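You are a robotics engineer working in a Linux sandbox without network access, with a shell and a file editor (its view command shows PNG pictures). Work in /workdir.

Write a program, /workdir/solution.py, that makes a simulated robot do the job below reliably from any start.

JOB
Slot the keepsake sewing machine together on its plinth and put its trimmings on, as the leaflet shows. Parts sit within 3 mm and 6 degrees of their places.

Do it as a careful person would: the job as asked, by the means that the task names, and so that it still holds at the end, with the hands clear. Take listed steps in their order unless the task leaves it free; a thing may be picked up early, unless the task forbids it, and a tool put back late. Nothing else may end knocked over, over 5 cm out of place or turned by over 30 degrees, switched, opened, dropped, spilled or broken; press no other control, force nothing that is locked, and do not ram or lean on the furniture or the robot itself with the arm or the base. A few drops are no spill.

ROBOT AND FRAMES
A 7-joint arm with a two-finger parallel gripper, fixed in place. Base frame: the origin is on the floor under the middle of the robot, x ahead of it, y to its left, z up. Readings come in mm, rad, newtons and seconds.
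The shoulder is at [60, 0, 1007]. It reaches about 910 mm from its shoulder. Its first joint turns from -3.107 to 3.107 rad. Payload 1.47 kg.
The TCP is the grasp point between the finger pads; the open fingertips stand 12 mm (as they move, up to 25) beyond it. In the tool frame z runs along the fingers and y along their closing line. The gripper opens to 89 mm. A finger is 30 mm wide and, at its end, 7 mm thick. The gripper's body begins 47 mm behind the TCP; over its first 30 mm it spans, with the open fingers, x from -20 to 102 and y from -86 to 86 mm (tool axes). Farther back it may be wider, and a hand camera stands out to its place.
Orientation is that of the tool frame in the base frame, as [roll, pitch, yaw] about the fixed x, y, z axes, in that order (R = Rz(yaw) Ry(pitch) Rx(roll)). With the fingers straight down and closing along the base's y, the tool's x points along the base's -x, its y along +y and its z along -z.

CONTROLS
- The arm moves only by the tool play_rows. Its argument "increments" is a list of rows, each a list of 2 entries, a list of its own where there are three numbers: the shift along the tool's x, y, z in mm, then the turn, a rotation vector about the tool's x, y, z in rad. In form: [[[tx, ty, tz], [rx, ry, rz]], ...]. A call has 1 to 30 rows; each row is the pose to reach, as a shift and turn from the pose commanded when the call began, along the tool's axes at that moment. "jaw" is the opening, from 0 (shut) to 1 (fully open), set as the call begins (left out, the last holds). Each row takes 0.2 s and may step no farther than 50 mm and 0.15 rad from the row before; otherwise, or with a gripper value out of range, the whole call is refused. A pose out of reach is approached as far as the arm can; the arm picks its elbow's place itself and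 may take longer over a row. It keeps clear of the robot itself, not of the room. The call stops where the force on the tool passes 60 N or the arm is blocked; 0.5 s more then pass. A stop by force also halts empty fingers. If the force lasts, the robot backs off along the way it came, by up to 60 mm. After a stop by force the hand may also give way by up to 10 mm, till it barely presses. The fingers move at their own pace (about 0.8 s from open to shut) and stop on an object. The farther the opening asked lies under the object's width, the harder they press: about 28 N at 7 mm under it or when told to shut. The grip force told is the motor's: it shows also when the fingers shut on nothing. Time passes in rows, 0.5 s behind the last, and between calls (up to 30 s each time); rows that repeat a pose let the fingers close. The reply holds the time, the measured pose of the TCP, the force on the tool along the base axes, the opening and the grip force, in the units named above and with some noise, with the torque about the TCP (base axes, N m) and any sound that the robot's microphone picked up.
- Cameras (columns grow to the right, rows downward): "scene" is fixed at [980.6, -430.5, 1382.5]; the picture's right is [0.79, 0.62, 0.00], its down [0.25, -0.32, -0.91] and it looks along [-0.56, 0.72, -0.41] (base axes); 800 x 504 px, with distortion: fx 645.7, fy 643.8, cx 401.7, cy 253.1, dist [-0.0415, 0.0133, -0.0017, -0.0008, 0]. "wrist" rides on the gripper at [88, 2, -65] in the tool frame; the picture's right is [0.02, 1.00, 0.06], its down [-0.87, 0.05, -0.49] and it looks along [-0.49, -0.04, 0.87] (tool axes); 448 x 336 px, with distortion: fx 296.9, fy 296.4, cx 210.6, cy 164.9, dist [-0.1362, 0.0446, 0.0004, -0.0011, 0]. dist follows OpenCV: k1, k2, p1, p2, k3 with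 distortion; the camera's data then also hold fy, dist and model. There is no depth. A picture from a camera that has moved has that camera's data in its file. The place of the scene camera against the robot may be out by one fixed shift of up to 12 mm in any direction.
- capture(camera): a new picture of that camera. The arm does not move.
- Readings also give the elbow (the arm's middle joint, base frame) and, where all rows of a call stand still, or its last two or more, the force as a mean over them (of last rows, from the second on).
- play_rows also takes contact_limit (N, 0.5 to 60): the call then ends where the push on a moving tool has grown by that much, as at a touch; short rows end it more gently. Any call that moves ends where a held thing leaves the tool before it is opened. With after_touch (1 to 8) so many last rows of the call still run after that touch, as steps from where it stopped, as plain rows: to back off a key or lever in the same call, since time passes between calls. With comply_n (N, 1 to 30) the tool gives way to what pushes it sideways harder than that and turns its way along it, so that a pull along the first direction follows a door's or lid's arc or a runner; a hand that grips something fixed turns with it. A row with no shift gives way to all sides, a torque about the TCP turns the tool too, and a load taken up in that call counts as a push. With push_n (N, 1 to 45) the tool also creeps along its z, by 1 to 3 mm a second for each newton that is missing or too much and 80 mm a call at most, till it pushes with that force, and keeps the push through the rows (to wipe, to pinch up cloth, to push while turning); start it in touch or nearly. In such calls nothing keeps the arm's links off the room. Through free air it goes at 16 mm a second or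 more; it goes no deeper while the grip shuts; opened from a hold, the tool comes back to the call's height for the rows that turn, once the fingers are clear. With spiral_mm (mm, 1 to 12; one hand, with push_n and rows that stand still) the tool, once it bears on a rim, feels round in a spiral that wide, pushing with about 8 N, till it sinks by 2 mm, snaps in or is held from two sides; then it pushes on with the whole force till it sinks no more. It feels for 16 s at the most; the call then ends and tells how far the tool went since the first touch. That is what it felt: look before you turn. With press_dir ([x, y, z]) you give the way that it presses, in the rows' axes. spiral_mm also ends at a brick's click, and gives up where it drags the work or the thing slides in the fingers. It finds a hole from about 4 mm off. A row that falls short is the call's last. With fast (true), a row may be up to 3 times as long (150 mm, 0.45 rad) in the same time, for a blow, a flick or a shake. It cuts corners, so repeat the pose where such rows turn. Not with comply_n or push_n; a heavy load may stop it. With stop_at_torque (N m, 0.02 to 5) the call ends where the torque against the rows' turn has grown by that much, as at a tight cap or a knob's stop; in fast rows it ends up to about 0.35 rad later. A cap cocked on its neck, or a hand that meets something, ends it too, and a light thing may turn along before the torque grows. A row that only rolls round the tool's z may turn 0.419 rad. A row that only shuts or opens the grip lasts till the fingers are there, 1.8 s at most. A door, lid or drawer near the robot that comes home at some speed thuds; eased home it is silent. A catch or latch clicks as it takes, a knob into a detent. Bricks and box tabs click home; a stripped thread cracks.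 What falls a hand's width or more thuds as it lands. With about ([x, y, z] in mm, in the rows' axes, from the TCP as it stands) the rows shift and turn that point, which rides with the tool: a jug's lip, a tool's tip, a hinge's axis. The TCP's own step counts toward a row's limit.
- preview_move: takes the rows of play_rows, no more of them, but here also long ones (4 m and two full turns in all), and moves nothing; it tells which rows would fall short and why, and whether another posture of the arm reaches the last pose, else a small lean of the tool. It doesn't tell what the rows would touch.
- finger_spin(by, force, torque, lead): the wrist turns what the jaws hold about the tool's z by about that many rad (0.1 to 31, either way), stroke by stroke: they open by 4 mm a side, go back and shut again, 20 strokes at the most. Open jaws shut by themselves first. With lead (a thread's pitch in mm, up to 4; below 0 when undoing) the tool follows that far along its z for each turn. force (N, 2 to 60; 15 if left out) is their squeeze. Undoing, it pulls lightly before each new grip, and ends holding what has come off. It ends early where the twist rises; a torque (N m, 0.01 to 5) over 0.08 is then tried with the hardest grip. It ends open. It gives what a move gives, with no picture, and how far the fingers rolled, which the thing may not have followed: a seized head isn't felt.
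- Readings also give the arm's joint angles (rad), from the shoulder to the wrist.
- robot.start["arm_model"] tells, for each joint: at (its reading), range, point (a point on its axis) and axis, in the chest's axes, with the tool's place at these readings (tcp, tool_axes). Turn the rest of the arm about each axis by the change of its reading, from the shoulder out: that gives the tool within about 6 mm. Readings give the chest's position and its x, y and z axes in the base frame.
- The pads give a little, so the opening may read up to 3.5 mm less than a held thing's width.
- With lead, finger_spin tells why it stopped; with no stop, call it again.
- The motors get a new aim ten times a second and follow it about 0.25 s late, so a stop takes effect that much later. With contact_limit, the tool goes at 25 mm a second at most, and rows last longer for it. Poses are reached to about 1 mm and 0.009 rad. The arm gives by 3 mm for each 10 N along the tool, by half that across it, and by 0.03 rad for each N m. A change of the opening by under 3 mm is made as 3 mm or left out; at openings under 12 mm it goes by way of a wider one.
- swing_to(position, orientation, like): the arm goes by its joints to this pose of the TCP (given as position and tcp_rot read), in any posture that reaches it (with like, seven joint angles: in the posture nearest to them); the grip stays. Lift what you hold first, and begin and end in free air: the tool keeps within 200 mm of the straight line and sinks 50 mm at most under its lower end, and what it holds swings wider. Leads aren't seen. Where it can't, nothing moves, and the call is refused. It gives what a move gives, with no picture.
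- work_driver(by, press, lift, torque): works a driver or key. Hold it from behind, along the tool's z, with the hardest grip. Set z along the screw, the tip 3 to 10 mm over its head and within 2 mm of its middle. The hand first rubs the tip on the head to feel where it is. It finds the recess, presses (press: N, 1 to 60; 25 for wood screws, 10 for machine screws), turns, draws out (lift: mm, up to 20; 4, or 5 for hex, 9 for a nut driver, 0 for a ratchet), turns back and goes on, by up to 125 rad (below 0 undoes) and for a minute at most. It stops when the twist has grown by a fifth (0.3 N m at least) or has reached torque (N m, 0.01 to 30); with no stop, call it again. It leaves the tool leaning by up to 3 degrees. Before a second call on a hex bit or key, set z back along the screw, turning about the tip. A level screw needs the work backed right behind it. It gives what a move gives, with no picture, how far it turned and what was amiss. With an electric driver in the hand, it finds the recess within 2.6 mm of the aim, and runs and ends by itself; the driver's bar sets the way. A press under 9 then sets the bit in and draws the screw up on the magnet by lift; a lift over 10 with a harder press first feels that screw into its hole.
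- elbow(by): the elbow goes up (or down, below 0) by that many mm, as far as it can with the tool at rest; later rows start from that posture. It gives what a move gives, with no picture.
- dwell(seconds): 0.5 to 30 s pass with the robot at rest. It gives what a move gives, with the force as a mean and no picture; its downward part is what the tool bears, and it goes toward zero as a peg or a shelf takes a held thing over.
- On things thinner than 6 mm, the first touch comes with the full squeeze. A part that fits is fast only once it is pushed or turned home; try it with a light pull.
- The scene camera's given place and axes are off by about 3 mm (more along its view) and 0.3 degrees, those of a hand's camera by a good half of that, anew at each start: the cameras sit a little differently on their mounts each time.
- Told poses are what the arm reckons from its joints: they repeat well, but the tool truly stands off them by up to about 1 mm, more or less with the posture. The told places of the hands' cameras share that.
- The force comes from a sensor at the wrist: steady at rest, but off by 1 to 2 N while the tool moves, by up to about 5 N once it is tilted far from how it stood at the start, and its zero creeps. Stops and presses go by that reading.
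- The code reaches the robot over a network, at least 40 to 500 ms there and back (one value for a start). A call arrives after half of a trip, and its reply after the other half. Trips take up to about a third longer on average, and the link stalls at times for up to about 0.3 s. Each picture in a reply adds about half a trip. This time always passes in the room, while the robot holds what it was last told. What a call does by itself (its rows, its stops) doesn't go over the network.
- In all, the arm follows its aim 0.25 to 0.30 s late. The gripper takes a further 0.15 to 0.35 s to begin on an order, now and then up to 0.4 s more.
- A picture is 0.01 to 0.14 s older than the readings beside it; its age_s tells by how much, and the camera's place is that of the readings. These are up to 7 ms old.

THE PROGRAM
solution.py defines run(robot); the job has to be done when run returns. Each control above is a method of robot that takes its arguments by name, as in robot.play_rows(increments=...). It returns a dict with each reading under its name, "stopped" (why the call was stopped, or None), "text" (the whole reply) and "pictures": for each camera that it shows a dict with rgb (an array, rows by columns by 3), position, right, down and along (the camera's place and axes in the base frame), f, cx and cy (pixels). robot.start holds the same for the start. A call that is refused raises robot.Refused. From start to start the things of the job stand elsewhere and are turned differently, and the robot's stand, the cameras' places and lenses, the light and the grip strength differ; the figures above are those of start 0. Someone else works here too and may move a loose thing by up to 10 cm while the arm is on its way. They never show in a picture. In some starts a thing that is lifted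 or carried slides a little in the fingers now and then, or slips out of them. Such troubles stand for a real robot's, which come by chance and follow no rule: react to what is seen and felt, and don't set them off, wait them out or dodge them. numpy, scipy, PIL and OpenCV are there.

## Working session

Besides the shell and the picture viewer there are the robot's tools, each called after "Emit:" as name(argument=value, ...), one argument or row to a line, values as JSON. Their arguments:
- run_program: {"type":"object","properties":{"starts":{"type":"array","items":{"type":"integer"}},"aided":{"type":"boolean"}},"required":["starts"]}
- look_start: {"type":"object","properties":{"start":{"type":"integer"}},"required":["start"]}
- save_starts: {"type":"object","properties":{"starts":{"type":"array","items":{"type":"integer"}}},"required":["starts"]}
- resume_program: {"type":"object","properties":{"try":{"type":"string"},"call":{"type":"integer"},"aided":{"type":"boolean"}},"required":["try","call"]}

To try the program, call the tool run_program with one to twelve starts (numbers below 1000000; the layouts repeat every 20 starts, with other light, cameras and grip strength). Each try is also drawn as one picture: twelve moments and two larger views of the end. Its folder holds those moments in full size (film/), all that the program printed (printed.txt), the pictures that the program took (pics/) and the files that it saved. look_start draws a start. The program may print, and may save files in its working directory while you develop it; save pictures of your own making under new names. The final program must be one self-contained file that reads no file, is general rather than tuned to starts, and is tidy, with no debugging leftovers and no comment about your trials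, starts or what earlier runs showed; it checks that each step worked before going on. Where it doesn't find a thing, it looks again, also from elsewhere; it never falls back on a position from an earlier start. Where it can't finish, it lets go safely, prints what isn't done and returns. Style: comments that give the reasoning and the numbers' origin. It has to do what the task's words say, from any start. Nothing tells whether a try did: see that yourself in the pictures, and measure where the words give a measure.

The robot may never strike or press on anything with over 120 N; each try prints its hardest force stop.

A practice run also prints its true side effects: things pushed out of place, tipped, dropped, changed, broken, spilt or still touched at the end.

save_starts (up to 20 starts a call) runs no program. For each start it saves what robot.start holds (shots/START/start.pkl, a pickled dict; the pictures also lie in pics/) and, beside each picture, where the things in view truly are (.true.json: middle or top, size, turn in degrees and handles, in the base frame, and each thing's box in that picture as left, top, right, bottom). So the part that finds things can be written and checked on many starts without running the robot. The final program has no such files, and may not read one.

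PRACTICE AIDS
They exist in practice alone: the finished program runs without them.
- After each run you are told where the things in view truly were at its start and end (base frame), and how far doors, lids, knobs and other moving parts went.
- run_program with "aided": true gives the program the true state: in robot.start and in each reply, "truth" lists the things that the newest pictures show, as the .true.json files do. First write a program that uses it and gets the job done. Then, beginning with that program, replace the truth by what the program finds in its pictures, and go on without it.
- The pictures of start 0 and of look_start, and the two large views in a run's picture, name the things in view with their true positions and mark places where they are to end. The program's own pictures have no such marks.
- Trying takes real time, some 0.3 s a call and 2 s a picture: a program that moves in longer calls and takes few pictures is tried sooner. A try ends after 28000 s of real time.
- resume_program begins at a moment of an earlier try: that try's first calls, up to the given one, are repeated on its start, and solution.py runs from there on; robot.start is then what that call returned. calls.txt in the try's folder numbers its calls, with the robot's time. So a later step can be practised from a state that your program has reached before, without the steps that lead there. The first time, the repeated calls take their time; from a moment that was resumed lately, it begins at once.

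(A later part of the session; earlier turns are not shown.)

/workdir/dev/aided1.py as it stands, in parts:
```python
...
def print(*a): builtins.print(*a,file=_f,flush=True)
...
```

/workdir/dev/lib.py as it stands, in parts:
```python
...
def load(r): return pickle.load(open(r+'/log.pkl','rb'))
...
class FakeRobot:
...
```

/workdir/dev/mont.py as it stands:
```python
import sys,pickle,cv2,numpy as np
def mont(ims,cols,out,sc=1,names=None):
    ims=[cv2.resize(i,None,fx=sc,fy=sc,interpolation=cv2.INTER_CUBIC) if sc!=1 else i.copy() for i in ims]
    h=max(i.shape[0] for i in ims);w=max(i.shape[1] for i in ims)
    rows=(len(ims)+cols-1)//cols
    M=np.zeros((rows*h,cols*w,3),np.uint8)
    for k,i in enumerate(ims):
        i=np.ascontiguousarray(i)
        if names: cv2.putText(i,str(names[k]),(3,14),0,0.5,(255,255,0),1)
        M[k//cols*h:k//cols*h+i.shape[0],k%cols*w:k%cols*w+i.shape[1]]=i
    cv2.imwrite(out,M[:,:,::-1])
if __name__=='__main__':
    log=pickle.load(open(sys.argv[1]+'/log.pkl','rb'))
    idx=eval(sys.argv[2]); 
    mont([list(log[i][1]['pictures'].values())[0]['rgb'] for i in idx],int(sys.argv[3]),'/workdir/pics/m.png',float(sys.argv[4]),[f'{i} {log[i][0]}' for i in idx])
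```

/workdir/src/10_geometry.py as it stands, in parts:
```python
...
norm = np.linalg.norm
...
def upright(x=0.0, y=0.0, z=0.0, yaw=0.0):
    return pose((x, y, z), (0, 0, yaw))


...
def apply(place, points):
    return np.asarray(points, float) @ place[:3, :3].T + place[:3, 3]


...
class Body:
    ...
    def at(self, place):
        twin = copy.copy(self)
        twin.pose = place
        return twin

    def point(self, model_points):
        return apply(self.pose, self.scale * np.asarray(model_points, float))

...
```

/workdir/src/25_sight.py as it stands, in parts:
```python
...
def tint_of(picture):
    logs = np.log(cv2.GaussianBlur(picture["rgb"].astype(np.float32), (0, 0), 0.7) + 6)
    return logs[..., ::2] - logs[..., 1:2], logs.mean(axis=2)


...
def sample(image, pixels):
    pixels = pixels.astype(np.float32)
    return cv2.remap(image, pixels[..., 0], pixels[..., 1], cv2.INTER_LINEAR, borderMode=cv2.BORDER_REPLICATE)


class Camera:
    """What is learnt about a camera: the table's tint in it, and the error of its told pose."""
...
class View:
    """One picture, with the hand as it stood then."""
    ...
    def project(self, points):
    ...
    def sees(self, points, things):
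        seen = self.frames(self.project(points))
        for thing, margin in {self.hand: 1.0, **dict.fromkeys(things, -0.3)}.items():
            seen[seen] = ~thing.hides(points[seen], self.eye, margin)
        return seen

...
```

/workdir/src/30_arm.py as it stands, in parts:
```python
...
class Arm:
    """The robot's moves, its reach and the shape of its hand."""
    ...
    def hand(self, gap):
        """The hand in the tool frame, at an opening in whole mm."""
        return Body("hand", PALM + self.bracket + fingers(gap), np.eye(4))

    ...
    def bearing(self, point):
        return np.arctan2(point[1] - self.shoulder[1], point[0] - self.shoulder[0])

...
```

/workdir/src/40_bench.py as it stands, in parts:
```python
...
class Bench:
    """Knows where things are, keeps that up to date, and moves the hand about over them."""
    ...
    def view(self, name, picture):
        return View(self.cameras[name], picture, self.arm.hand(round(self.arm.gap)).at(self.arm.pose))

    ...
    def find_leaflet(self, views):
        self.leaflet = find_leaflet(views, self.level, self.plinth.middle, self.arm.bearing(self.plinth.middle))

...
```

Emit:
run_program(
  starts=[46,48,49,52,56,58],
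  aided=true,
)

```text
start 46: the program ran to its end; ended at 505 s after 316 calls; force stops 0; side effects: none; picture: runs/014_start46/film.png
truly, at the start (base frame, mm): slotted plinth middle [487.0, 507.0, 761.0], turned -53.0 degrees; machine side middle [375.0, 675.0, 800.0], turned -31.0 degrees; machine side middle [350.0, 633.0, 800.0], turned -31.0 degrees; pink head plate middle [281.0, 615.0, 771.0], turned 149.0 degrees; hand wheel middle [353.0, 572.0, 774.0], turned 149.0 degrees; heart sign middle [291.0, 548.0, 772.0], turned 149.0 degrees; spool deck middle [431.0, 340.0, 758.0], turned 34.0 degrees; yellow miniature spool middle [538.0, 408.0, 758.0], turned 25.0 degrees; purple miniature spool middle [524.0, 304.0, 758.0], turned -47.0 degrees; pink pincushion middle [384.0, 396.0, 760.0], turned -38.0 degrees; silver thimble middle [596.0, 254.0, 757.0], turned -94.0 degrees; grey parts stand middle [330.0, 613.0, 755.0], turned -31.0 degrees; keepsake leaflet middle [623.0, 593.0, 892.0], turned -49.0 degrees; grey rest middle [618.0, 345.0, 755.0], turned -61.0 degrees
truly, at the end (base frame, mm): slotted plinth middle [487.0, 507.0, 761.0], turned -53.0 degrees; machine side middle [493.0, 503.0, 800.0], turned -53.0 degrees; machine side middle [511.0, 517.0, 800.0], turned -53.0 degrees; pink head plate middle [471.0, 551.0, 839.0], turned -143.0 degrees; hand wheel middle [537.0, 464.0, 832.0], turned -143.0 degrees; heart sign middle [461.0, 488.0, 772.0], turned 127.0 degrees; spool deck middle [511.0, 499.0, 853.0], turned -53.0 degrees; yellow miniature spool middle [502.0, 510.0, 857.0], turned 16.0 degrees; purple miniature spool middle [520.0, 487.0, 857.0], turned -48.0 degrees; pink pincushion middle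 [431.0, 538.0, 775.0], turned -73.0 degrees; silver thimble middle [501.0, 445.0, 773.0], turned -161.0 degrees; grey parts stand middle [330.0, 613.0, 755.0], turned -31.0 degrees; keepsake leaflet middle [623.0, 593.0, 892.0], turned -49.0 degrees; grey rest middle [618.0, 345.0, 755.0], turned -61.0 degrees

start 48: the program ran to its end; ended at 1182 s after 621 calls; force stops 0; side effects: none; picture: runs/014_start48/film.png
truly, at the start (base frame, mm): slotted plinth middle [552.0, 349.0, 749.0], turned -53.0 degrees; machine side middle [484.0, 532.0, 789.0], turned -65.0 degrees; machine side middle [440.0, 511.0, 789.0], turned -65.0 degrees; pink head plate middle [372.0, 535.0, 760.0], turned 115.0 degrees; hand wheel middle [408.0, 458.0, 763.0], turned 115.0 degrees; heart sign middle [343.0, 473.0, 761.0], turned 115.0 degrees; spool deck middle [704.0, 150.0, 746.0], turned 159.0 degrees; yellow miniature spool middle [648.0, 105.0, 746.0], turned -46.0 degrees; purple miniature spool middle [842.0, 262.0, 746.0], turned 131.0 degrees; pink pincushion middle [509.0, 186.0, 749.0], turned 8.0 degrees; silver thimble middle [409.0, 309.0, 746.0], turned 2.0 degrees; small cream petal ring middle [251.0, 576.0, 744.0], turned 18.0 degrees; large red petal ring middle [197.0, 642.0, 744.0], turned -28.0 degrees
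truly, at the end (base frame, mm): slotted plinth middle [552.0, 348.0, 749.0], turned -53.0 degrees; machine side middle [558.0, 344.0, 789.0], turned -53.0 degrees; machine side middle [577.0, 359.0, 789.0], turned -52.0 degrees; pink head plate middle [535.0, 392.0, 829.0], turned 37.0 degrees; hand wheel middle [603.0, 305.0, 822.0], turned 37.0 degrees; heart sign middle [343.0, 473.0, 761.0], turned 115.0 degrees; spool deck middle [576.0, 340.0, 843.0], turned 127.0 degrees; yellow miniature spool middle [567.0, 352.0, 846.0], turned 10.0 degrees; purple miniature spool middle [842.0, 262.0, 746.0], turned 131.0 degrees; pink pincushion middle [509.0, 186.0, 749.0], turned 8.0 degrees; silver thimble middle [409.0, 309.0, 746.0], turned 2.0 degrees; small cream petal ring middle [251.0, 576.0, 744.0], turned 18.0 degrees; large red petal ring middle [197.0, 642.0, 744.0], turned -28.0 degrees
Looking again: the side does not sit right.
Looking again: no grip reaches the purple spool.
Looking again: no grip reaches the purple spool.
Looking again: the purple spool is nowhere to be seen.
Looking again: no grip reaches the purple spool.
Looking again: the purple spool is not where it was.
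Looking again: no grip reaches the purple spool.
Looking again: the purple spool is nowhere to be seen.
Looking again: the purple spool is nowhere to be seen.
Stopped: the purple spool could not be put in its place.  Not done: purple spool, thimble, pincushion, heart sign.

start 49: the program ran to its end; ended at 589 s after 248 calls; force stops 7, the hardest at 82 N; side effects: none; picture: runs/014_start49/film.png
truly, at the start (base frame, mm): slotted plinth middle [168.0, 496.0, 746.0], turned -124.0 degrees; machine side middle [22.0, 591.0, 785.0], turned -19.0 degrees; machine side middle [7.0, 545.0, 785.0], turned -19.0 degrees; pink head plate middle [-57.0, 513.0, 757.0], turned 161.0 degrees; hand wheel middle [22.0, 486.0, 760.0], turned 161.0 degrees; heart sign middle [-33.0, 451.0, 757.0], turned 161.0 degrees; spool deck middle [381.0, 310.0, 743.0], turned 26.0 degrees; yellow miniature spool middle [354.0, 378.0, 743.0], turned -135.0 degrees; purple miniature spool middle [107.0, 346.0, 743.0], turned -9.0 degrees; pink pincushion middle [269.0, 453.0, 745.0], turned -131.0 degrees; silver thimble middle [279.0, 351.0, 743.0], turned 173.0 degrees; grey parts stand middle [-9.0, 522.0, 740.0], turned -19.0 degrees; small cream petal ring middle [-166.0, 567.0, 741.0], turned 38.0 degrees; large red petal ring middle [-239.0, 610.0, 741.0], turned -8.0 degrees; leaf spray middle [-92.0, 675.0, 738.0], turned -31.0 degrees; small purple petal ring middle [-190.0, 703.0, 740.0], turned 15.0 degrees
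truly, at the end (base frame, mm): slotted plinth middle [168.0, 496.0, 746.0], turned -124.0 degrees; machine side middle [22.0, 591.0, 785.0], turned -19.0 degrees; machine side middle [7.0, 545.0, 785.0], turned -19.0 degrees; pink head plate middle [-57.0, 513.0, 757.0], turned 161.0 degrees; hand wheel middle [22.0, 486.0, 760.0], turned 161.0 degrees; heart sign middle [-33.0, 451.0, 757.0], turned 161.0 degrees; spool deck middle [381.0, 310.0, 743.0], turned 26.0 degrees; yellow miniature spool middle [354.0, 378.0, 743.0], turned -135.0 degrees; purple miniature spool middle [107.0, 346.0, 743.0], turned -9.0 degrees; pink pincushion middle [269.0, 453.0, 745.0], turned -131.0 degrees; silver thimble middle [279.0, 351.0, 743.0], turned 173.0 degrees; grey parts stand middle [-9.0, 522.0, 740.0], turned -19.0 degrees; small cream petal ring middle [-166.0, 567.0, 741.0], turned 38.0 degrees; large red petal ring middle [-239.0, 610.0, 741.0], turned -8.0 degrees; leaf spray middle [-92.0, 675.0, 738.0], turned -31.0 degrees; small purple petal ring middle [-190.0, 703.0, 740.0], turned 15.0 degrees
Looking again: stopped in row 17: the arm was blocked (hand on something outside); the commanded pose is now the measured one.
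Looking again: stopped in row 13: the force on the tool passed its limit at 65 N (the readings are from after the stop); the commanded pose is now the measured one.
Looking again: stopped in row 12: the force on the tool passed its limit at 65 N (the readings are from after the stop); the commanded pose is now the measured one.
Looking again: stopped in row 14: the force on the tool passed its limit at 67 N (the readings are from after the stop); the commanded pose is now the measured one.
Looking again: stopped in row 13: the force on the tool passed its limit at 68 N (the readings are from after the stop); the commanded pose is now the measured one.
Looking again: stopped in row 13: the force on the tool passed its limit at 82 N (the readings are from after the stop); the commanded pose is now the measured one.
Looking again: stopped in row 13: the force on the tool passed its limit at 66 N (the readings are from after the stop); the commanded pose is now the measured one.
Looking again: stopped in row 13: the force on the tool passed its limit at 64 N (the readings are from after the stop); the commanded pose is now the measured one.
Stopped: the side could not be put in its place.  Not done: side, side, head plate, hand wheel, spool deck, yellow spool, purple spool, thimble, pincushion, heart sign.

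start 52: the program ran to its end; ended at 602 s after 354 calls; force stops 0; side effects: none; picture: runs/014_start52/film.png
truly, at the start (base frame, mm): slotted plinth middle [325.0, 321.0, 750.0], turned 24.0 degrees; machine side middle [169.0, 528.0, 789.0], turned -32.0 degrees; machine side middle [144.0, 488.0, 789.0], turned -32.0 degrees; pink head plate middle [76.0, 472.0, 761.0], turned 148.0 degrees; hand wheel middle [145.0, 428.0, 764.0], turned 148.0 degrees; heart sign middle [84.0, 407.0, 761.0], turned 148.0 degrees; spool deck middle [539.0, 217.0, 754.0], turned -61.0 degrees; yellow miniature spool middle [400.0, 421.0, 748.0], turned 178.0 degrees; purple miniature spool middle [316.0, 491.0, 748.0], turned 66.0 degrees; pink pincushion middle [388.0, 210.0, 750.0], turned -100.0 degrees; silver thimble middle [504.0, 304.0, 747.0], turned -177.0 degrees; grey parts stand middle [124.0, 470.0, 745.0], turned -32.0 degrees; small cream petal ring middle [-35.0, 530.0, 745.0], turned 32.0 degrees; leaf spray middle [50.0, 630.0, 743.0], turned -37.0 degrees; large red petal ring middle [-103.0, 581.0, 746.0], turned -14.0 degrees; small purple petal ring middle [-44.0, 668.0, 746.0], turned 9.0 degrees
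truly, at the end (base frame, mm): slotted plinth middle [323.0, 319.0, 750.0], turned 23.0 degrees; machine side middle [328.0, 324.0, 789.0], turned 23.0 degrees; machine side middle [319.0, 345.0, 789.0], turned 23.0 degrees; pink head plate middle [278.0, 314.0, 827.0], turned 113.0 degrees; hand wheel middle [376.0, 357.0, 820.0], turned 114.0 degrees; heart sign middle [336.0, 290.0, 761.0], turned -156.0 degrees; spool deck middle [337.0, 340.0, 840.0], turned 23.0 degrees; yellow miniature spool middle [324.0, 334.0, 844.0], turned 178.0 degrees; purple miniature spool middle [350.0, 346.0, 844.0], turned 67.0 degrees; pink pincushion middle [282.0, 272.0, 765.0], turned -102.0 degrees; silver thimble middle [386.0, 318.0, 762.0], turned -72.0 degrees; grey parts stand middle [124.0, 469.0, 745.0], turned -32.0 degrees; small cream petal ring middle [-35.0, 530.0, 745.0], turned 32.0 degrees; leaf spray middle [50.0, 630.0, 743.0], turned -37.0 degrees; large red petal ring middle [-103.0, 581.0, 746.0], turned -14.0 degrees; small purple petal ring middle [-44.0, 668.0, 746.0], turned 9.0 degrees

start 56: the program ran to its end; ended at 658 s after 374 calls; force stops 0; side effects: none; picture: runs/014_start56/film.png
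truly, at the start (base frame, mm): slotted plinth middle [583.0, 380.0, 763.0], turned -53.0 degrees; machine side middle [464.0, 567.0, 801.0], turned -43.0 degrees; machine side middle [432.0, 533.0, 801.0], turned -43.0 degrees; pink head plate middle [422.0, 475.0, 773.0], turned 137.0 degrees; hand wheel middle [364.0, 529.0, 776.0], turned 137.0 degrees; heart sign middle [360.0, 465.0, 774.0], turned 137.0 degrees; spool deck middle [529.0, 230.0, 760.0], turned 63.0 degrees; yellow miniature spool middle [429.0, 390.0, 760.0], turned -141.0 degrees; purple miniature spool middle [575.0, 188.0, 760.0], turned -63.0 degrees; pink pincushion middle [618.0, 170.0, 762.0], turned -40.0 degrees; silver thimble middle [750.0, 217.0, 760.0], turned -111.0 degrees
truly, at the end (base frame, mm): slotted plinth middle [585.0, 375.0, 763.0], turned -52.0 degrees; machine side middle [590.0, 371.0, 801.0], turned -52.0 degrees; machine side middle [608.0, 385.0, 801.0], turned -52.0 degrees; pink head plate middle [569.0, 417.0, 839.0], turned -142.0 degrees; hand wheel middle [634.0, 334.0, 832.0], turned -142.0 degrees; heart sign middle [560.0, 356.0, 774.0], turned 128.0 degrees; spool deck middle [608.0, 368.0, 852.0], turned 128.0 degrees; yellow miniature spool middle [600.0, 379.0, 855.0], turned -139.0 degrees; purple miniature spool middle [616.0, 357.0, 855.0], turned -76.0 degrees; pink pincushion middle [530.0, 404.0, 777.0], turned -98.0 degrees; silver thimble middle [599.0, 315.0, 775.0], turned -126.0 degrees
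Looking again: stopped in row 4: the held thing left the tool; the commanded pose is now the measured one.

start 58: the program ran to its end; ended at 595 s after 350 calls; force stops 0; side effects: none; picture: runs/014_start58/film.png
truly, at the start (base frame, mm): slotted plinth middle [262.0, 580.0, 762.0], turned -126.0 degrees; machine side middle [131.0, 726.0, 801.0], turned -29.0 degrees; machine side middle [108.0, 684.0, 801.0], turned -29.0 degrees; pink head plate middle [40.0, 664.0, 773.0], turned 151.0 degrees; hand wheel middle [112.0, 623.0, 776.0], turned 151.0 degrees; heart sign middle [51.0, 598.0, 773.0], turned 151.0 degrees; spool deck middle [409.0, 381.0, 759.0], turned -35.0 degrees; yellow miniature spool middle [309.0, 482.0, 759.0], turned -9.0 degrees; purple miniature spool middle [430.0, 469.0, 759.0], turned 152.0 degrees; pink pincushion middle [340.0, 398.0, 761.0], turned 159.0 degrees; silver thimble middle [425.0, 573.0, 759.0], turned -93.0 degrees; grey rest middle [511.0, 495.0, 757.0], turned -51.0 degrees
truly, at the end (base frame, mm): slotted plinth middle [265.0, 583.0, 762.0], turned -125.0 degrees; machine side middle [263.0, 576.0, 801.0], turned -125.0 degrees; machine side middle [282.0, 563.0, 801.0], turned -125.0 degrees; pink head plate middle [301.0, 611.0, 840.0], turned 145.0 degrees; hand wheel middle [239.0, 522.0, 833.0], turned 145.0 degrees; heart sign middle [238.0, 601.0, 773.0], turned -125.0 degrees; spool deck middle [264.0, 557.0, 854.0], turned 55.0 degrees; yellow miniature spool middle [273.0, 569.0, 857.0], turned -22.0 degrees; purple miniature spool middle [255.0, 545.0, 857.0], turned 109.0 degrees; pink pincushion middle [276.0, 646.0, 777.0], turned 154.0 degrees; silver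 thimble middle [210.0, 551.0, 774.0], turned -166.0 degrees; grey rest middle [511.0, 495.0, 757.0], turned -51.0 degrees
Looking again: the spool deck is not where it was.
```

```bash
cd /workdir; cut -c1-200 runs/014_start46/dbg.txt | sed -n '15,200p'
```

```text
      heart sign err[ 0.8  0.7 -0.7] t0/0 (111s)
== side t=48 real=111 [ 1.4 -0.  -0.2  1.8 -0.   1.3  1.9]
  [e1 p11] transfer side -> plinth cost 0.3 w4 open14 lean 0.16 room 4.0
  [e3 p13] track side True 0.44 err[-0.1  0.4 -0.2] t0/0
  [e2 p13] pick gap 4.1 (11s)
  [e4 p15] check_hold  [0.36, 0.37] [ 0.2 -0.2  0.4  0.2] err[ 0.3 -0.3 -0.1] t0/0
  [e5 p15] track_machine True 0.79 [0.1 0.4 0.1 0. ] err[-0.1  0.8 -0.8] t0/0
  [e6 p17] check_hold  [0.36, 0.37] [ 0.  -0.2  0.5  0.1] err[ 0.2  0.3 -0.3] t0/0
  [e7 p17] track_machine True 0.76 [-0.2 -0.1  0.2  0. ] err[-0.3  0.7 -0.6] t0/0
     press 0.4 (9.1, [0, 0, 0]) (8.3, [1, 0, 0]) (0.4, [1, 0, 1])
  [e9 p18] track_machine True 0.75 [ 0.5 -0.7 -0.1 -0.1] err[ 0.3 -0.  -0.7] t0/0
  [e8 p18] sits False 0.33 [ 0.7 -0.6  7.  -0.2  0.3 -0.2] err[-0.2  0.6 -0.4] t0/0
  [e11 p20] track_machine True 0.78 [ 0.2 -0.1 -0.  -0.1] err[ 0.4 -0.2 -0.8] t0/0
  [e10 p20] sits True 0.41 [-0.   0.1  0.9 -0.   0.2  0.1] err[ 0.6 -0.3 -0.6] t0/0
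== side t=129 real=157 [ 0.8  0.9  0.3  0.9 -0.3  1.3 -1.8]
  [e12 p20] transfer side -> plinth cost 2.9 w33 open43 lean 0.47 room 4.0
  [e14 p22] track side True 0.52 err[ 0.1 -0.2 -0.1] t0/0
  [e13 p22] pick gap 32.8 (12s)
  [e15 p24] check_hold  [0.6, 0.6] [-0.1 -0.1  0.3  0. ] err[ 0.2 -0.8  0.5] t0/0
  [e16 p24] track_machine True 0.43 [-0.1  0.2 -0.1  0.1] err[ 0.3  0.  -0.8] t0/0
  [e17 p26] check_hold  [0.55, 0.56] [ 0.2 -0.1  0.5  0. ] err[-0.1 -0.5  0.1] t0/0
  [e18 p26] track_machine True 0.48 [-0.   0.1 -0.1 -0. ] err[ 0.3  0.1 -0.9] t0/0
     press 0.8 (10.7, [1, 0, 1]) (0.7, [1, 0, 1])
  [e20 p27] track_machine True 0.48 [-0.  -0.2 -0.1  0. ] err[ 0.3 -0.1 -1. ] t0/0
  [e19 p27] sits True 0.45 [ 0.   0.   0.7  0.  -0.1  0.1] err[ 0.9 -0.3 -0.9] t0/0
== head plate t=171 real=193 [ 1.1  0.4 -0.2  2.   0.   0.2  0.2]
  [e21 p27] transfer head plate -> plinth cost 0.9 w4 open14 lean 0.16 room 4.0
  [e23 p29] track head plate True 0.62 err[ 0.1  1.1 -0.2] t0/0
  [e22 p29] pick gap 4.1 (11s)
  [e24 p31] check_hold  [0.43, 0.46] [ 1.1 -0.   0.1 -0.4] err[-0.6 -1.1 -0.5] t0/0
  [e25 p31] track_machine True 0.59 [-0.4  0.1  0.6 -0.1] err[-0.1  0.  -0.4] t0/0
  [e26 p33] check_hold  [0.46, 0.51] [ 1.1 -0.   0.3 -0.6] err[-1.  -0.9  0.2] t0/0
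  [e27 p33] track_machine True 0.62 [0.3 0.3 0.1 0. ] err[ 0.2  0.3 -0.3] t0/0
     press -0.2 (-0.2, [0, 0, 1])
  [e29 p34] track_machine True 0.58 [-0.2 -0.1  0.1  0. ] err[-0.   0.3 -0.2] t0/0
  [e28 p34] sits True 0.48 [-0.1  0.1  0.2 -0.  -0.   0.1] err[-0.2 -0.1  0.1] t0/0
== hand wheel t=209 real=231 [ 1.1  0.7 -0.2  1.3  0.1  1.   0.2]
  [e30 p34] transfer hand wheel -> plinth cost 0.6 w4 open14 lean 0.00 room 4.0
  [e32 p36] track hand wheel True 0.45 err[-0.4 -0.1 -0.4] t0/0
  [e31 p36] pick gap 4.1 (11s)
  [e33 p38] check_hold  [0.37, 0.38] [ 0.3 -0.1 -0.2  1.5] err[-0.2 -0.2 -0.6] t0/0
  [e34 p38] track_machine True 0.57 [ 0.1 -0.6 -0.2  0. ] err[ 0.1 -0.3 -0.4] t0/0
  [e35 p40] check_hold  [0.35, 0.35] [ 0.3 -0.1 -0.1 -0.5] err[-0.  -1.1 -0.3] t0/0
  [e36 p40] track_machine True 0.6 [-0.1  0.  -0.1 -0. ] err[-0.  -0.3 -0.6] t0/0
     press -0.3 (-0.3, [0, 0, 0])
  [e38 p41] track_machine True 0.6 [ 0.2 -0.   0.1  0. ] err[ 0.2 -0.3 -0.5] t0/0
  [e37 p41] sits True 0.33 [-0.1  0.1 -0.1 -0.1 -0.1 -0. ] err[ 0.3 -0.6  0.1] t0/0
== spool deck t=246 real=273 [ 0.9  0.8 -0.2  1.1  0.2  1.3  0.1]
  [e39 p41] transfer spool deck -> plinth cost 0.0 w33 open43 lean 0.00 room 4.0
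  [e41 p43] track spool deck True 0.7 err[ 0.8 -0.1 -0.7] t0/0
  [e40 p43] pick gap 32.5 (10s)
  [e42 p45] check_hold  [0.44, 0.51] [ 0.2 -0.1  0.7 -0.2] err[-1.  -1.  -0.3] t0/0
  [e43 p45] track_machine True 0.56 [-0.2  0.2 -0.1 -0. ] err[-0.  -0.1 -0.6] t0/0
  [e44 p47] check_hold  [0.51, 0.54] [-0.3 -0.   0.9 -0.4] err[-1.  -0.7 -0.1] t0/0
  [e45 p47] track_machine True 0.55 [-0.2 -0.1  0.   0.1] err[-0.2 -0.2 -0.5] t0/0
     press -0.2 (-0.1, [0, 0, 2])
  [e47 p48] track_machine True 0.54 [ 0.   0.   0.1 -0. ] err[-0.2 -0.2 -0.5] t0/0
  [e46 p48] sits True 0.55 [-0.  0. -0. -0. -0. -0.] err[-0.5 -0.9 -0.6] t0/0
== yellow spool t=284 real=302 [ 1.   0.8 -0.3  1.   0.2  1.3  0.1]
  [e48 p48] transfer yellow spool -> plinth cost 0.6 w17 open27 lean 0.00 room 4.0
  [e50 p50] track yellow spool True 0.58 err[ 0.5  0.3 -0.6] t0/0
  [e49 p50] pick gap 17.1 (9s)
  [e51 p52] check_hold  [0.36, 0.41] [-1.4 -0.   1.   1.4] err[ 0.2  0.3 -0.3] t0/0
  [e52 p52] track_machine True 0.5 [0.4 0.5 0.2 0.1] err[ 0.2  0.3 -0.3] t0/0
  [e53 p54] check_hold  [0.37, 0.44] [-1.4 -0.   1.   0.7] err[ 0.3 -0.5 -0.2] t0/0
  [e54 p54] track_machine True 0.48 [-0.1  0.1  0.1 -0.1] err[ 0.1  0.4 -0.2] t0/0
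     press -0.6 (-0.5, [0, 0, 0])
  [e56 p55] track_machine True 0.51 [ 0.  -0.  -0.2  0.1] err[ 0.1  0.4 -0.4] t0/0
  [e55 p55] sits True 0.52 [-0.1 -0.1 -0.5  0.   0.  -0. ] err[ 0.   1.2 -0.6] t0/0
== purple spool t=322 real=334 [ 1.1  0.9 -0.5  1.   0.4  1.4  1.5]
  [e57 p55] transfer purple spool -> plinth cost 0.0 w17 open27 lean 0.00 room 4.0
     ! elbow ['out of reach, approached as far as the arm can: row 1'] None z=848
  [e59 p57] track purple spool True 0.53 err[-0.1  0.2 -0.6] t0/0
  [e58 p57] pick gap 17.1 (12s)
  [e60 p59] check_hold  [0.34, 0.36] [-1.1 -0.   0.5 -3.9] err[-0.3 -0.3 -0.7] t0/0
  [e61 p59] track_machine True 0.5 [ 0.  -0.2  0.2 -0. ] err[ 0.2  0.2 -0.2] t0/0
  [e62 p61] check_hold  [0.36, 0.38] [-0.2 -0.  -0.3 -3.6] err[-0.4  0.2  0.1] t0/0
  [e63 p61] track_machine True 0.51 [ 0.1  0.1  0.1 -0. ] err[ 0.2  0.3 -0.1] t0/0
     press -0.4 (-0.2, [0, 0, 2])
  [e65 p62] track_machine True 0.51 [-0.2 -0.1 -0.3  0.1] err[ 0.1  0.2 -0.4] t0/0
  [e64 p62] sits True 0.37 [0.2 0.2 0.2 0.  0.  0. ] err[-0.5  0.  -0.7] t0/0
== thimble t=359 real=367 [ 0.9  0.8 -0.2  1.1  0.2  1.3  1.5]
  [e66 p62] transfer thimble -> plinth cost 0.9 w17 open27 lean 0.16 room 2.6 (9s)
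  [e68 p64] track thimble True 0.39 err[ 0.7 -0.6 -0.2] t0/0
  [e67 p64] pick gap 17.1 (13s)
  [e69 p66] check_hold  [0.35, 0.38] [-1.  -0.   0.6 -0.2] err[-0.3 -0.5 -0.2] t0/0
  [e70 p66] track_machine True 0.49 [ 0.4 -0.1  0.3 -0.1] err[ 0.4  0.1 -0.2] t0/0
  [e71 p68] check_hold  [0.28, 0.3] [ 0.1 -0.  -0.   3. ] err[-0.   0.2 -0.1] t0/0
  [e72 p68] track_machine True 0.57 [-0.1  0.2 -0.3  0.1] err[ 0.4  0.3 -0.5] t0/0
     press -0.4 (-0.4, [0, 0, 2])
  [e74 p69] track_machine True 0.61 [ 0.1  0.1 -0.  -0. ] err[ 0.4  0.3 -0.5] t0/0
  [e73 p69] sits True 0.39 [ 0.1 -0.   0.4  0.   0.  -0. ] err[ 0.1 -0.2 -0.4] t0/0
== pincushion t=406 real=417 [ 1.2  0.6 -0.4  1.8  0.4  0.8  2.4]
  [e75 p69] transfer pincushion -> plinth cost 0.3 w30 open40 lean 0.16 room 4.0
  [e77 p71] track pincushion True 0.57 err[ 0.8  1.  -0.3] t0/0
  [e76 p71] pick gap 29.9 (9s)
  [e78 p73] check_hold  [0.39, 0.44] [ 0.1 -0.  -0.2 -1.5] err[ 1.5  0.5 -0.5] t0/0
  [e79 p73] track_machine True 0.53 [ 0.1 -0.1 -0.1  0.1] err[ 0.5  0.2 -0.6] t0/0
  [e80 p75] check_hold  [0.3, 0.35] [ 0.6 -0.  -0.9 -1. ] err[1.7 0.1 0.1] t0/0
  [e81 p75] track_machine True 0.53 [ 0.6  0.1 -0.3 -0.2] err[ 1.1  0.3 -0.9] t0/0
     press 0.4 (0.2, [0, -1, 0])
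  [e83 p76] track_machine True 0.57 [ 0.   0.2  0.1 -0.1] err[ 1.1  0.5 -0.8] t0/0
  [e82 p76] sits True 0.44 [ 0.  -0.   1.1 -0.   0.  -0. ] err[ 0.5 -0.6  0.4] t0/0
== heart sign t=453 real=454 [ 0.6  0.7  0.5  1.6 -0.5  0.9 -2.4]
  [e84 p76] transfer heart sign -> plinth cost 1.7 w52 open58 lean 0.31 room 4.0
  [e86 p78] track heart sign True 0.75 err[ 0.5 -0.3 -0.4] t0/0
  [e85 p78] pick gap 52.5 (12s)
  [e87 p80] check_hold  [0.71, 0.71] [ 0.1 -0.1  0.1  0.1] err[ 0.4 -0.2 -0.3] t0/1
  [e88 p80] track_machine True 0.5 [-0.9  0.1  0.3  0. ] err[ 0.3  0.5 -0.6] t0/0
  [e89 p82] check_hold  [0.48, 0.52] [ 0.6 -0.   0.1  0.6] err[ 0.  -0.2 -0.3] t0/1
  [e90 p82] track_machine True 0.44 [-0.1 -0.   0.1  0. ] err[ 0.2  0.5 -0.5] t0/0
     press -0.1 (8.6, [0, 0, 1]) (-0.2, [1, 0, 0])
  [e92 p83] track_machine True 0.43 [-0.1 -0.3  0.1 -0.1] err[ 0.2  0.2 -0.4] t0/0
  [e91 p83] sits True 0.64 [ 0.   0.  -0.4 -0.   0.  -0. ] err[-0.1 -0.6 -0.3] t0/0
END t=505 real=503 built 10
```

```bash
cd /workdir; cut -c1-200 runs/014_start49/dbg.txt | head -40
```

```text
  [e0 p11] survey level 731.6 scale 0.965 [0.56, 0.19, 0.0, 0.0, 0.0, 0.0, 0.42, 0.38, 0.05, 0.04, 0.04, 0.04, 0.28, 0.01, 0.06, 0.09, 0.03, 0.08, 0.07, 0.04, 0.44, 0.08, 0.1, 0.07, 0.09, 0.05, 0.09, 
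      plinth err[-0.4 -0.1 -0.9] t0/0 
      parts stand NONE 
      rest err[-0.2  0.  -1.2] t0/0 
      side NONE 
      side NONE 
      head plate NONE 
      hand wheel NONE 
      spool deck err[ 0.4  0.5 -0.8] t0/0 
      yellow spool err[ 0.   0.6 -0.8] t0/0 
      purple spool err[-0.5  0.1 -0.8] t0/0 
      thimble NONE 
      pincushion err[-0.6  0.9 -0.1] t0/0 
      heart sign NONE (131s)
== side t=43 real=131 [ 1.2 -0.   0.3  1.9  0.   1.2  1.8]
  [e2 p16] track_machine True 0.62 [ 0.1 -0.1  0.3 -0.1] err[-0.4 -0.2 -0.6] t0/0
  [e3 p16] track spool deck True 0.41 err[ 0.3  0.7 -0.7] t0/0
  [e4 p16] track yellow spool True 0.37 err[-0.3  0.7 -0.6] t0/0
  [e5 p16] track purple spool True 0.39 err[-0.4  0.  -0.7] t0/0
  [e6 p16] track pincushion True 0.5 err[-0.6  0.9  0.2] t0/0
  [e7 p16] track rest False 0.19 err[-0.2  0.  -1.2] t0/0
  [e1 p16] take_stock lost: parts stand side side head plate hand wheel thimble heart sign (33s)
  [e9 p19] identify side [168. 496. 748.] 0.04 [0.03, 0.04, 0.04, 0.1] err[235.7 -30.8  11.3] t3/0 (63s)
     ! elbow ['out of reach, approached as far as the arm can: row 1'] None z=1009
  [e10 p22] identify side [ 51. 574. 809.] 0.29 [0.01, 0.29, 0.13, 0.08] err[-0.3  0.8  0. ] t0/0 (55s)
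     ! elbow ['out of reach, approached as far as the arm can: row 1'] None z=952
  [e11 p25] identify side [ -0. 484. 737.] 0.30 [0.01, 0.3, 0.3, 0.1] err[-0.4  0.3 -0.4] t0/0 (57s)
  [e12 p28] identify side [-54. 658. 737.] 0.25 [0.01, 0.25, 0.29, 0.08] err[-0.9  0.6 -0.4] t0/0 (49s)
     ! play_rows [] stopped in row 17: the arm was blocked (hand on something outside); the commanded pose is now the measured one z=1003
  SETBACK stopped in row 17: the arm was blocked (hand on something outside); the commanded pose is now the measured one
  [e14 p34] track_machine True 0.62 [ 0.1  0.1 -0.2  0. ] err[-0.2 -0.1 -0.8] t0/0
  [e15 p34] track spool deck True 0.4 err[ 0.4  0.8 -0.7] t0/0
  [e16 p34] track yellow spool True 0.37 err[-0.1  0.8 -0.4] t0/0
  [e17 p34] track purple spool True 0.39 err[-0.2  0.1 -0.7] t0/0
  [e18 p34] track pincushion True 0.48 err[-0.4  0.9  0.5] t0/0
  [e19 p34] track rest True 0.26 err[-403.4  137.7    1. ] t103/0
  [e13 p34] take_stock lost: parts stand side side head plate hand wheel thimble heart sign (19s)
     ! play_rows [] stopped in row 13: the force on the tool passed its limit at 65 N (the readings are from after the stop); the commanded pose is now the measured one z=1037
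  SETBACK stopped in row 13: the force on the tool passed its limit at 65 N (the readings are from after the stop); the commanded pose is now the measured one
     ! elbow ['out of reach, approached as far as the arm can: row 1'] None z=1016
```

View /workdir/runs/014_start49/film.png

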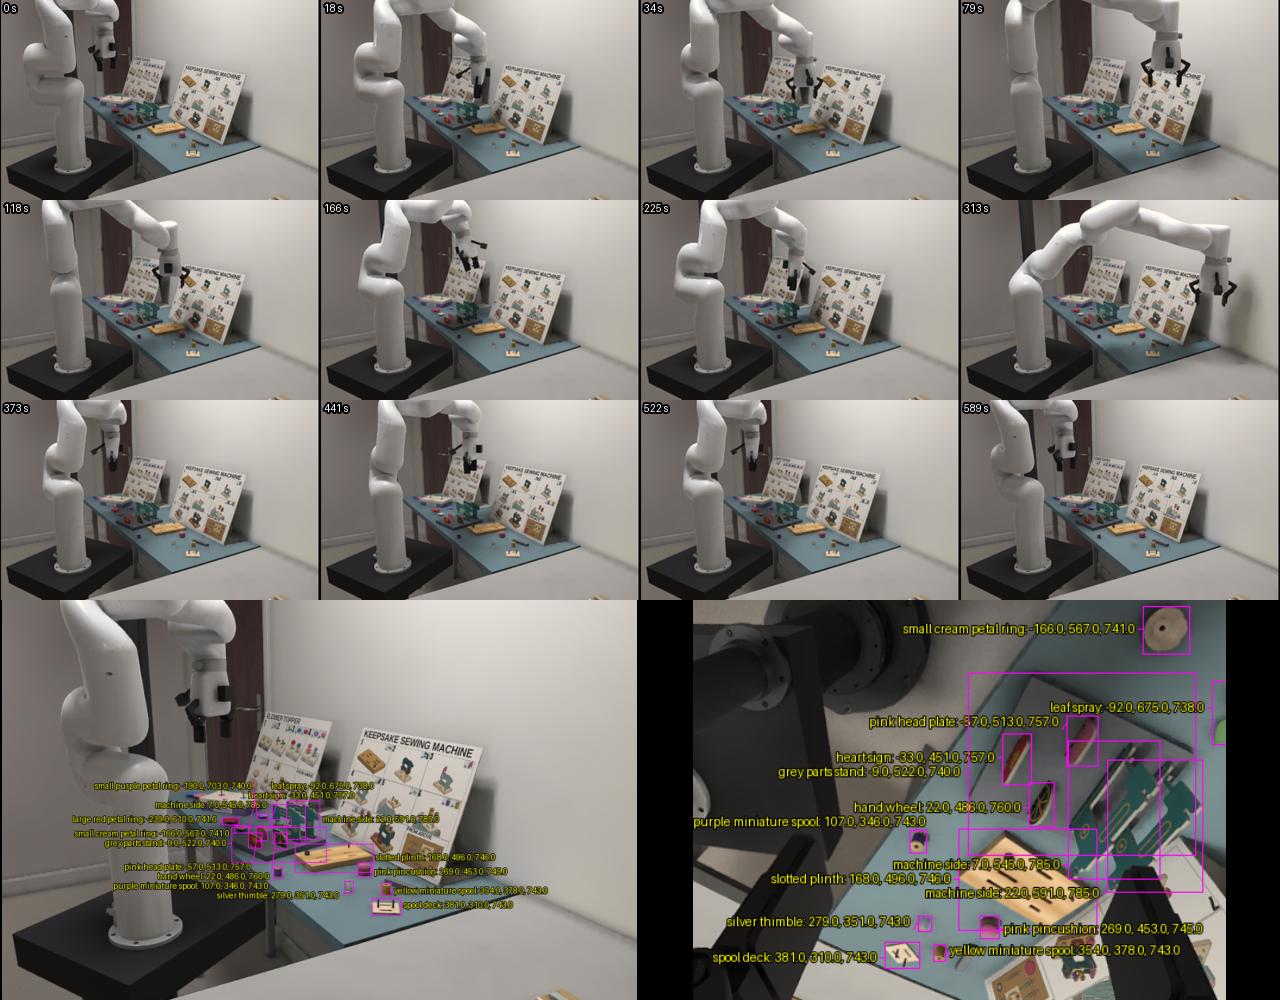

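```bash
cd /workdir/dev; cat > col4.py <<'P'
from lib import *
out={}
for r in sorted(glob.glob('/workdir/runs/0[01][0-9]_*')):
    if not os.path.exists(r+'/log.pkl') or r[-11:-8] in ('007','006'): continue
    try: log=load(r)[:12]
    except Exception: continue
    reps=[rep for _,rep in log if 'wrist' in rep.get('pictures',{}) and 'truth' in rep]
    if len(reps)<4: continue
    arm=Arm(FakeRobot(log[0][1])); cam=Camera(log[0][1]['pictures']['wrist'],True); acc={}
    for rep in reps:
        arm.state=rep; v=View(cam,rep['pictures']['wrist'],arm.hand(89).at(arm.pose)); tint,br=tint_of(rep['pictures']['wrist']); img=np.dstack([tint,br])
        for t in rep['truth']:
            top=t['foot_top_z'][1]; P=upright(*t['centre'][:2],top,np.radians(t['yaw']))
            pts={'plinth':[(0,15,0),(0,-15,0),(70,0,0),(-70,0,0)],'parts stand':[(68,85,0),(-68,85,0),(68,-85,0),(-68,-85,0)],'thimble':[(0,0,0)],'grey rest':[(0,0,0),(15,0,0),(-15,0,0)],'deck':[(21,17,-17),(-21,17,-17),(21,-17,-17),(-21,-17,-17)],'pincushion':[(0,0,-2)]}
            for k,p in pts.items():
                if k in t['name']:
                    q=apply(P,p); q=q[v.sees(q,[])]
                    if len(q): acc.setdefault(k,[]).extend(sample(img,v.project(q)[None])[0])
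                    if k=='plinth':
                        q=apply(P,[(x,y,-15) for x in (-110,0,110) for y in (-80,80)]); q=q[v.sees(q,[])]
                        if len(q): acc.setdefault('table',[]).extend(sample(img,v.project(q)[None])[0])
    m={k:np.median(a,axis=0) for k,a in acc.items()}; out[r]=(cam.table_tint,m)
    print(r[-11:],'T',cam.table_tint,'br %.0f'%np.exp(m['table'][2]),*['%s%s'%(k[:4],m[k][:2]-cam.table_tint) for k in ('table','parts stand','grey rest','thimble','deck','plinth') if k in m])
pickle.dump(out,open('/tmp/col4.pkl','wb'))
P
python col4.py
```

```text
Traceback (most recent call last):
  File "/workdir/dev/col4.py", line 9, in <module>
    arm=Arm(FakeRobot(log[0][1])); cam=Camera(log[0][1]['pictures']['wrist'],True); acc={}
  File "/workdir/src/30_arm.py", line 40, in __init__
    model, chest = robot.start["arm_model"], np.array(robot.start["chest position"])
                   ~~~~~~~~~~~^^^^^^^^^^^^^
KeyError: 'arm_model'
```

```bash
cd /workdir/dev; sed -i "s/if len(reps)<4: continue/if len(reps)<4 or 'arm_model' not in log[0][1]: continue/" col4.py; python col4.py
```

```text
008_start20 T [-0.    0.01] br 125 tabl[ 0.02 -0.01] part[ 0.09 -0.08] grey[ 0.11 -0.06] thim[ 0.12 -0.1 ] deck[ 0.12 -0.22] plin[ 0.3  -0.39]
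008_start24 T [-0.04  0.14] br 147 tabl[ 0.01 -0.01] part[ 0.1  -0.09] grey[ 0.1  -0.07] thim[ 0.12 -0.12] deck[ 0.17 -0.23] plin[ 0.31 -0.34]
008_start29 T [-0.04 -0.05] br 129 tabl[ 0.03 -0.01] part[ 0.11 -0.07] grey[ 0.09 -0.06] thim[ 0.12 -0.1 ] deck[ 0.09 -0.19] plin[ 0.31 -0.57]
009_start23 T [-0.08  0.12] br 120 tabl[-0. -0.] part[ 0.07 -0.13] grey[ 0.07 -0.12] thim[ 0.14 -0.24] deck[ 0.16 -0.31] plin[ 0.32 -0.53]
009_start25 T [-0.04  0.04] br 136 tabl[ 0. -0.] part[ 0.09 -0.07] grey[ 0.07 -0.06] thim[ 0.11 -0.1 ] deck[ 0.08 -0.2 ] plin[ 0.31 -0.36]
009_start26 T [-0.15  0.07] br 139 tabl[ 0.02 -0.01] part[ 0.1  -0.08] grey[ 0.09 -0.06] thim[ 0.12 -0.11] deck[ 0.19 -0.21] plin[ 0.29 -0.53]
009_start27 T [-0.04  0.22] br 134 tabl[ 0.01 -0.02] part[ 0.11 -0.12] grey[ 0.11 -0.13] thim[ 0.13 -0.17] deck[ 0.16 -0.28] plin[ 0.33 -0.33]
009_start28 T [-0.11  0.08] br 170 tabl[ 0. -0.] part[ 0.07 -0.09] grey[ 0.06 -0.08] thim[ 0.09 -0.12] deck[ 0.11 -0.18] plin[ 0.31 -0.42]
009_start30 T [-0.03  0.09] br 125 tabl[ 0.01 -0.  ] part[ 0.11 -0.06] grey[ 0.11 -0.06] thim[ 0.14 -0.11] deck[ 0.17 -0.23] plin[ 0.34 -0.5 ]
009_start31 T [-0.09  0.09] br 191 tabl[ 0.01 -0.01] part[ 0.08 -0.09] grey[ 0.07 -0.07] thim[ 0.09 -0.11] deck[ 0.11 -0.28] plin[ 0.22 -0.39]
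009_start32 T [-0.05  0.13] br 112 tabl[ 0. -0.] part[ 0.12 -0.09] grey[ 0.12 -0.09] thim[ 0.15 -0.15] deck[ 0.16 -0.15] plin[ 0.32 -0.39]
009_start33 T [-0.03  0.03] br 149 tabl[ 0.   -0.01] part[ 0.09 -0.09] grey[ 0.09 -0.09] thim[ 0.13 -0.15] deck[ 0.14 -0.31] plin[ 0.25 -0.43]
009_start34 T [-0.13  0.05] br 131 tabl[ 0.01 -0.01] part[ 0.09 -0.09] grey[ 0.15 -0.25] thim[ 0.1  -0.14] deck[ 0.04 -0.08] plin[ 0.31 -0.41]
009_start37 T [-0.04  0.14] br 141 tabl[ 0.01 -0.  ] part[ 0.09 -0.08] grey[ 0.08 -0.08] thim[ 0.06 -0.14] deck[ 0.14 -0.21] plin[ 0.28 -0.44]
009_start41 T [-0.03  0.09] br 163 tabl[ 0. -0.] part[ 0.14 -0.06] grey[ 0.08 -0.22] thim[ 0.16 -0.11] deck[ 0.07 -0.21] plin[ 0.36 -0.56]
010_start26 T [-0.15  0.07] br 144 tabl[ 0.01 -0.01] part[ 0.09 -0.08] grey[ 0.09 -0.06] thim[ 0.12 -0.12] deck[ 0.17 -0.2 ] plin[ 0.28 -0.51]
010_start27 T [-0.04  0.22] br 129 tabl[ 0.01 -0.02] part[ 0.1  -0.13] grey[ 0.11 -0.13] thim[ 0.12 -0.16] deck[ 0.17 -0.29] plin[ 0.34 -0.34]
010_start28 T [-0.11  0.08] br 186 tabl[-0. -0.] part[ 0.07 -0.09] grey[ 0.06 -0.08] thim[ 0.08 -0.11] deck[ 0.1  -0.18] plin[ 0.3  -0.43]
010_start30 T [-0.03  0.09] br 135 tabl[ 0.01 -0.  ] part[ 0.11 -0.06] grey[ 0.1  -0.06] thim[ 0.13 -0.1 ] deck[ 0.16 -0.22] plin[ 0.33 -0.5 ]
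012_start22 T [-0.11 -0.02] br 173 tabl[ 0. -0.] part[ 0.1  -0.04] grey[ 0.1  -0.05] thim[ 0.13 -0.11] deck[ 0.18 -0.19] plin[ 0.36 -0.44]
012_start26 T [-0.15  0.07] br 145 tabl[ 0.01 -0.02] part[ 0.09 -0.08] grey[ 0.09 -0.06] thim[ 0.12 -0.11] deck[ 0.18 -0.21] plin[ 0.29 -0.53]
012_start27 T [-0.04  0.22] br 135 tabl[ 0.01 -0.02] part[ 0.11 -0.13] grey[ 0.11 -0.13] thim[ 0.12 -0.16] deck[ 0.17 -0.28] plin[ 0.34 -0.34]
012_start30 T [-0.03  0.09] br 143 tabl[0. 0.] part[ 0.11 -0.05] grey[ 0.11 -0.06] thim[ 0.13 -0.1 ] deck[ 0.14 -0.22] plin[ 0.33 -0.49]
013_start13 T [-0.08  0.11] br 177 tabl[ 0.01 -0.  ] part[ 0.12 -0.12] grey[ 0.12 -0.11] thim[ 0.16 -0.18] deck[ 0.17 -0.33] plin[ 0.42 -0.51]
013_start14 T [-0.13  0.12] br 138 tabl[ 0. -0.] part[ 0.1 -0.1] grey[ 0.14 -0.21] thim[ 0.11 -0.15] deck[ 0.08 -0.12] plin[ 0.4  -0.51]
/013_start3 T [-0.09  0.07] br 151 tabl[-0. -0.] part[ 0.08 -0.11] grey[ 0.07 -0.11] thim[ 0.11 -0.18] deck[ 0.12 -0.24] plin[ 0.24 -0.4 ]
/013_start4 T [-0.15  0.06] br 160 tabl[ 0.01 -0.01] part[ 0.13 -0.07] grey[ 0.13 -0.07] thim[ 0.15 -0.12] deck[ 0.22 -0.22] plin[ 0.4  -0.44]
014_start46 T [-0.12  0.08] br 147 tabl[ 0.01 -0.04] part[ 0.11 -0.07] grey[ 0.11 -0.07] thim[ 0.14 -0.14] deck[ 0.19 -0.22] plin[ 0.34 -0.45]
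014_start48 T [-0.12  0.04] br 138 tabl[-0. -0.] part[ 0.11 -0.1 ] grey[ 0.1  -0.07] thim[ 0.12 -0.1 ] deck[ 0.19 -0.24] plin[ 0.32 -0.5 ]
014_start49 T [-0.18  0.02] br 126 tabl[ 0.02 -0.  ] part[0.12 0.  ] grey[ 0.13 -0.  ] thim[ 0.14 -0.04] deck[ 0.22 -0.14] plin[ 0.34 -0.34]
014_start52 T [-0.02  0.08] br 150 tabl[ 0.01 -0.01] part[ 0.05 -0.1 ] grey[ 0.05 -0.1 ] thim[ 0.08 -0.16] deck[ 0.07 -0.19] plin[ 0.28 -0.51]
014_start56 T [0.01 0.17] br 163 tabl[ 0.   -0.01] part[ 0.08 -0.1 ] grey[ 0.05 -0.06] thim[ 0.02 -0.04] deck[ 0.09 -0.22] plin[ 0.24 -0.44]
014_start58 T [-0.15  0.  ] br 183 tabl[ 0. -0.] part[ 0.11 -0.09] grey[ 0.09 -0.08] thim[ 0.13 -0.15] deck[ 0.18 -0.31] plin[ 0.36 -0.45]
```

```bash
cd /workdir/dev; cat > col5.py <<'P'
from lib import *
out=pickle.load(open('/tmp/col4.pkl','rb')); R=[]
for r,(T,m) in out.items():
    if r[-11:-8] in('008','009') or r[-11:] in ('012_start26','012_start27','012_start30'): continue
    log=load(r)[:11]; b=Bench(FakeRobot(log[0][1])); views=[]
    for _,rep in log[1:]:
        b.arm.state=rep; v=b.view('wrist',rep['pictures']['wrist']); v.raw=np.dstack(tint_of(rep['pictures']['wrist'])); v.rgb=rep['pictures']['wrist']['rgb']; views.append(v)
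    t=[t for _,rep in log for t in rep['truth'] if 'plinth' in t['name']][0]
    L=find_leaflet(views,t['foot_top_z'][0],np.array(t['centre']),b.arm.bearing(t['centre']))
    pts=L.point([(x,z*140/315,z) for x in np.linspace(L.low[0]+15,L.high[0]-15,60) for z in np.arange(6,200,5)])
    S=np.vstack([sample(v.raw,v.project(q)[None])[0] for v in views if len(q:=pts[v.sees(pts,[])])])
    S=S[norm(S[:,:2]-T,axis=1)<0.3]; S=S[S[:,2]>np.median(S[:,2])]
    w=np.median(S,axis=0); print(r[-11:],len(S),'br %.0f'%np.exp(w[2]),w[:2]-T,*['%s%s'%(k[:4],m[k][:2]-w[:2]) for k in ('parts stand','thimble','deck','plinth','pincushion')])
P
python col5.py
```

```text
010_start26 1971 br 209 [ 0.13 -0.12] part[-0.04  0.04] thim[-0.02  0.  ] deck[ 0.04 -0.08] plin[ 0.14 -0.39] pinc[0.52 0.11]
010_start27 1374 br 180 [ 0.15 -0.19] part[-0.05  0.06] thim[-0.03  0.03] deck[ 0.02 -0.1 ] plin[ 0.19 -0.15] pinc[0.62 0.26]
010_start28 1978 br 228 [ 0.09 -0.15] part[-0.02  0.06] thim[-0.01  0.04] deck[ 0.   -0.03] plin[ 0.21 -0.28] pinc[0.66 0.33]
010_start30 2093 br 207 [ 0.13 -0.1 ] part[-0.03  0.05] thim[-0.01  0.  ] deck[ 0.03 -0.12] plin[ 0.2 -0.4] pinc[0.63 0.19]
012_start22 2952 br 197 [ 0.14 -0.1 ] part[-0.04  0.06] thim[-0.02 -0.  ] deck[ 0.03 -0.09] plin[ 0.21 -0.34] pinc[0.62 0.31]
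013_start13 2346 br 191 [ 0.15 -0.19] part[-0.03  0.07] thim[0.01 0.01] deck[ 0.02 -0.14] plin[ 0.27 -0.32] pinc[0.58 0.23]
013_start14 2536 br 189 [ 0.13 -0.17] part[-0.03  0.06] thim[-0.01  0.02] deck[-0.04  0.04] plin[ 0.27 -0.34] pinc[0.68 0.17]
/013_start3 1786 br 202 [ 0.1  -0.17] part[-0.02  0.06] thim[ 0.01 -0.  ] deck[ 0.02 -0.07] plin[ 0.14 -0.23] pinc[0.52 0.2 ]
/013_start4 3236 br 204 [ 0.16 -0.15] part[-0.04  0.07] thim[-0.01  0.02] deck[ 0.05 -0.07] plin[ 0.23 -0.29] pinc[0.73 0.44]
014_start46 2336 br 224 [ 0.15 -0.14] part[-0.04  0.07] thim[-0.01  0.  ] deck[ 0.04 -0.08] plin[ 0.19 -0.31] pinc[0.7 0.4]
014_start48 1586 br 194 [ 0.15 -0.14] part[-0.04  0.05] thim[-0.03  0.04] deck[ 0.04 -0.1 ] plin[ 0.18 -0.36] pinc[0.55 0.29]
014_start49 3691 br 202 [ 0.17 -0.06] part[-0.05  0.06] thim[-0.03  0.02] deck[ 0.05 -0.08] plin[ 0.17 -0.28] pinc[0.53 0.28]
014_start52 3291 br 185 [ 0.08 -0.18] part[-0.03  0.08] thim[-0.    0.02] deck[-0.02 -0.01] plin[ 0.2  -0.32] pinc[0.7 0.2]
014_start56 2225 br 171 [ 0.13 -0.15] part[-0.05  0.05] thim[-0.11  0.11] deck[-0.04 -0.08] plin[ 0.11 -0.29] pinc[0.49 0.33]
014_start58 1285 br 221 [ 0.15 -0.14] part[-0.04  0.05] thim[-0.02 -0.02] deck[ 0.03 -0.17] plin[ 0.21 -0.31] pinc[0.63 0.32]
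```

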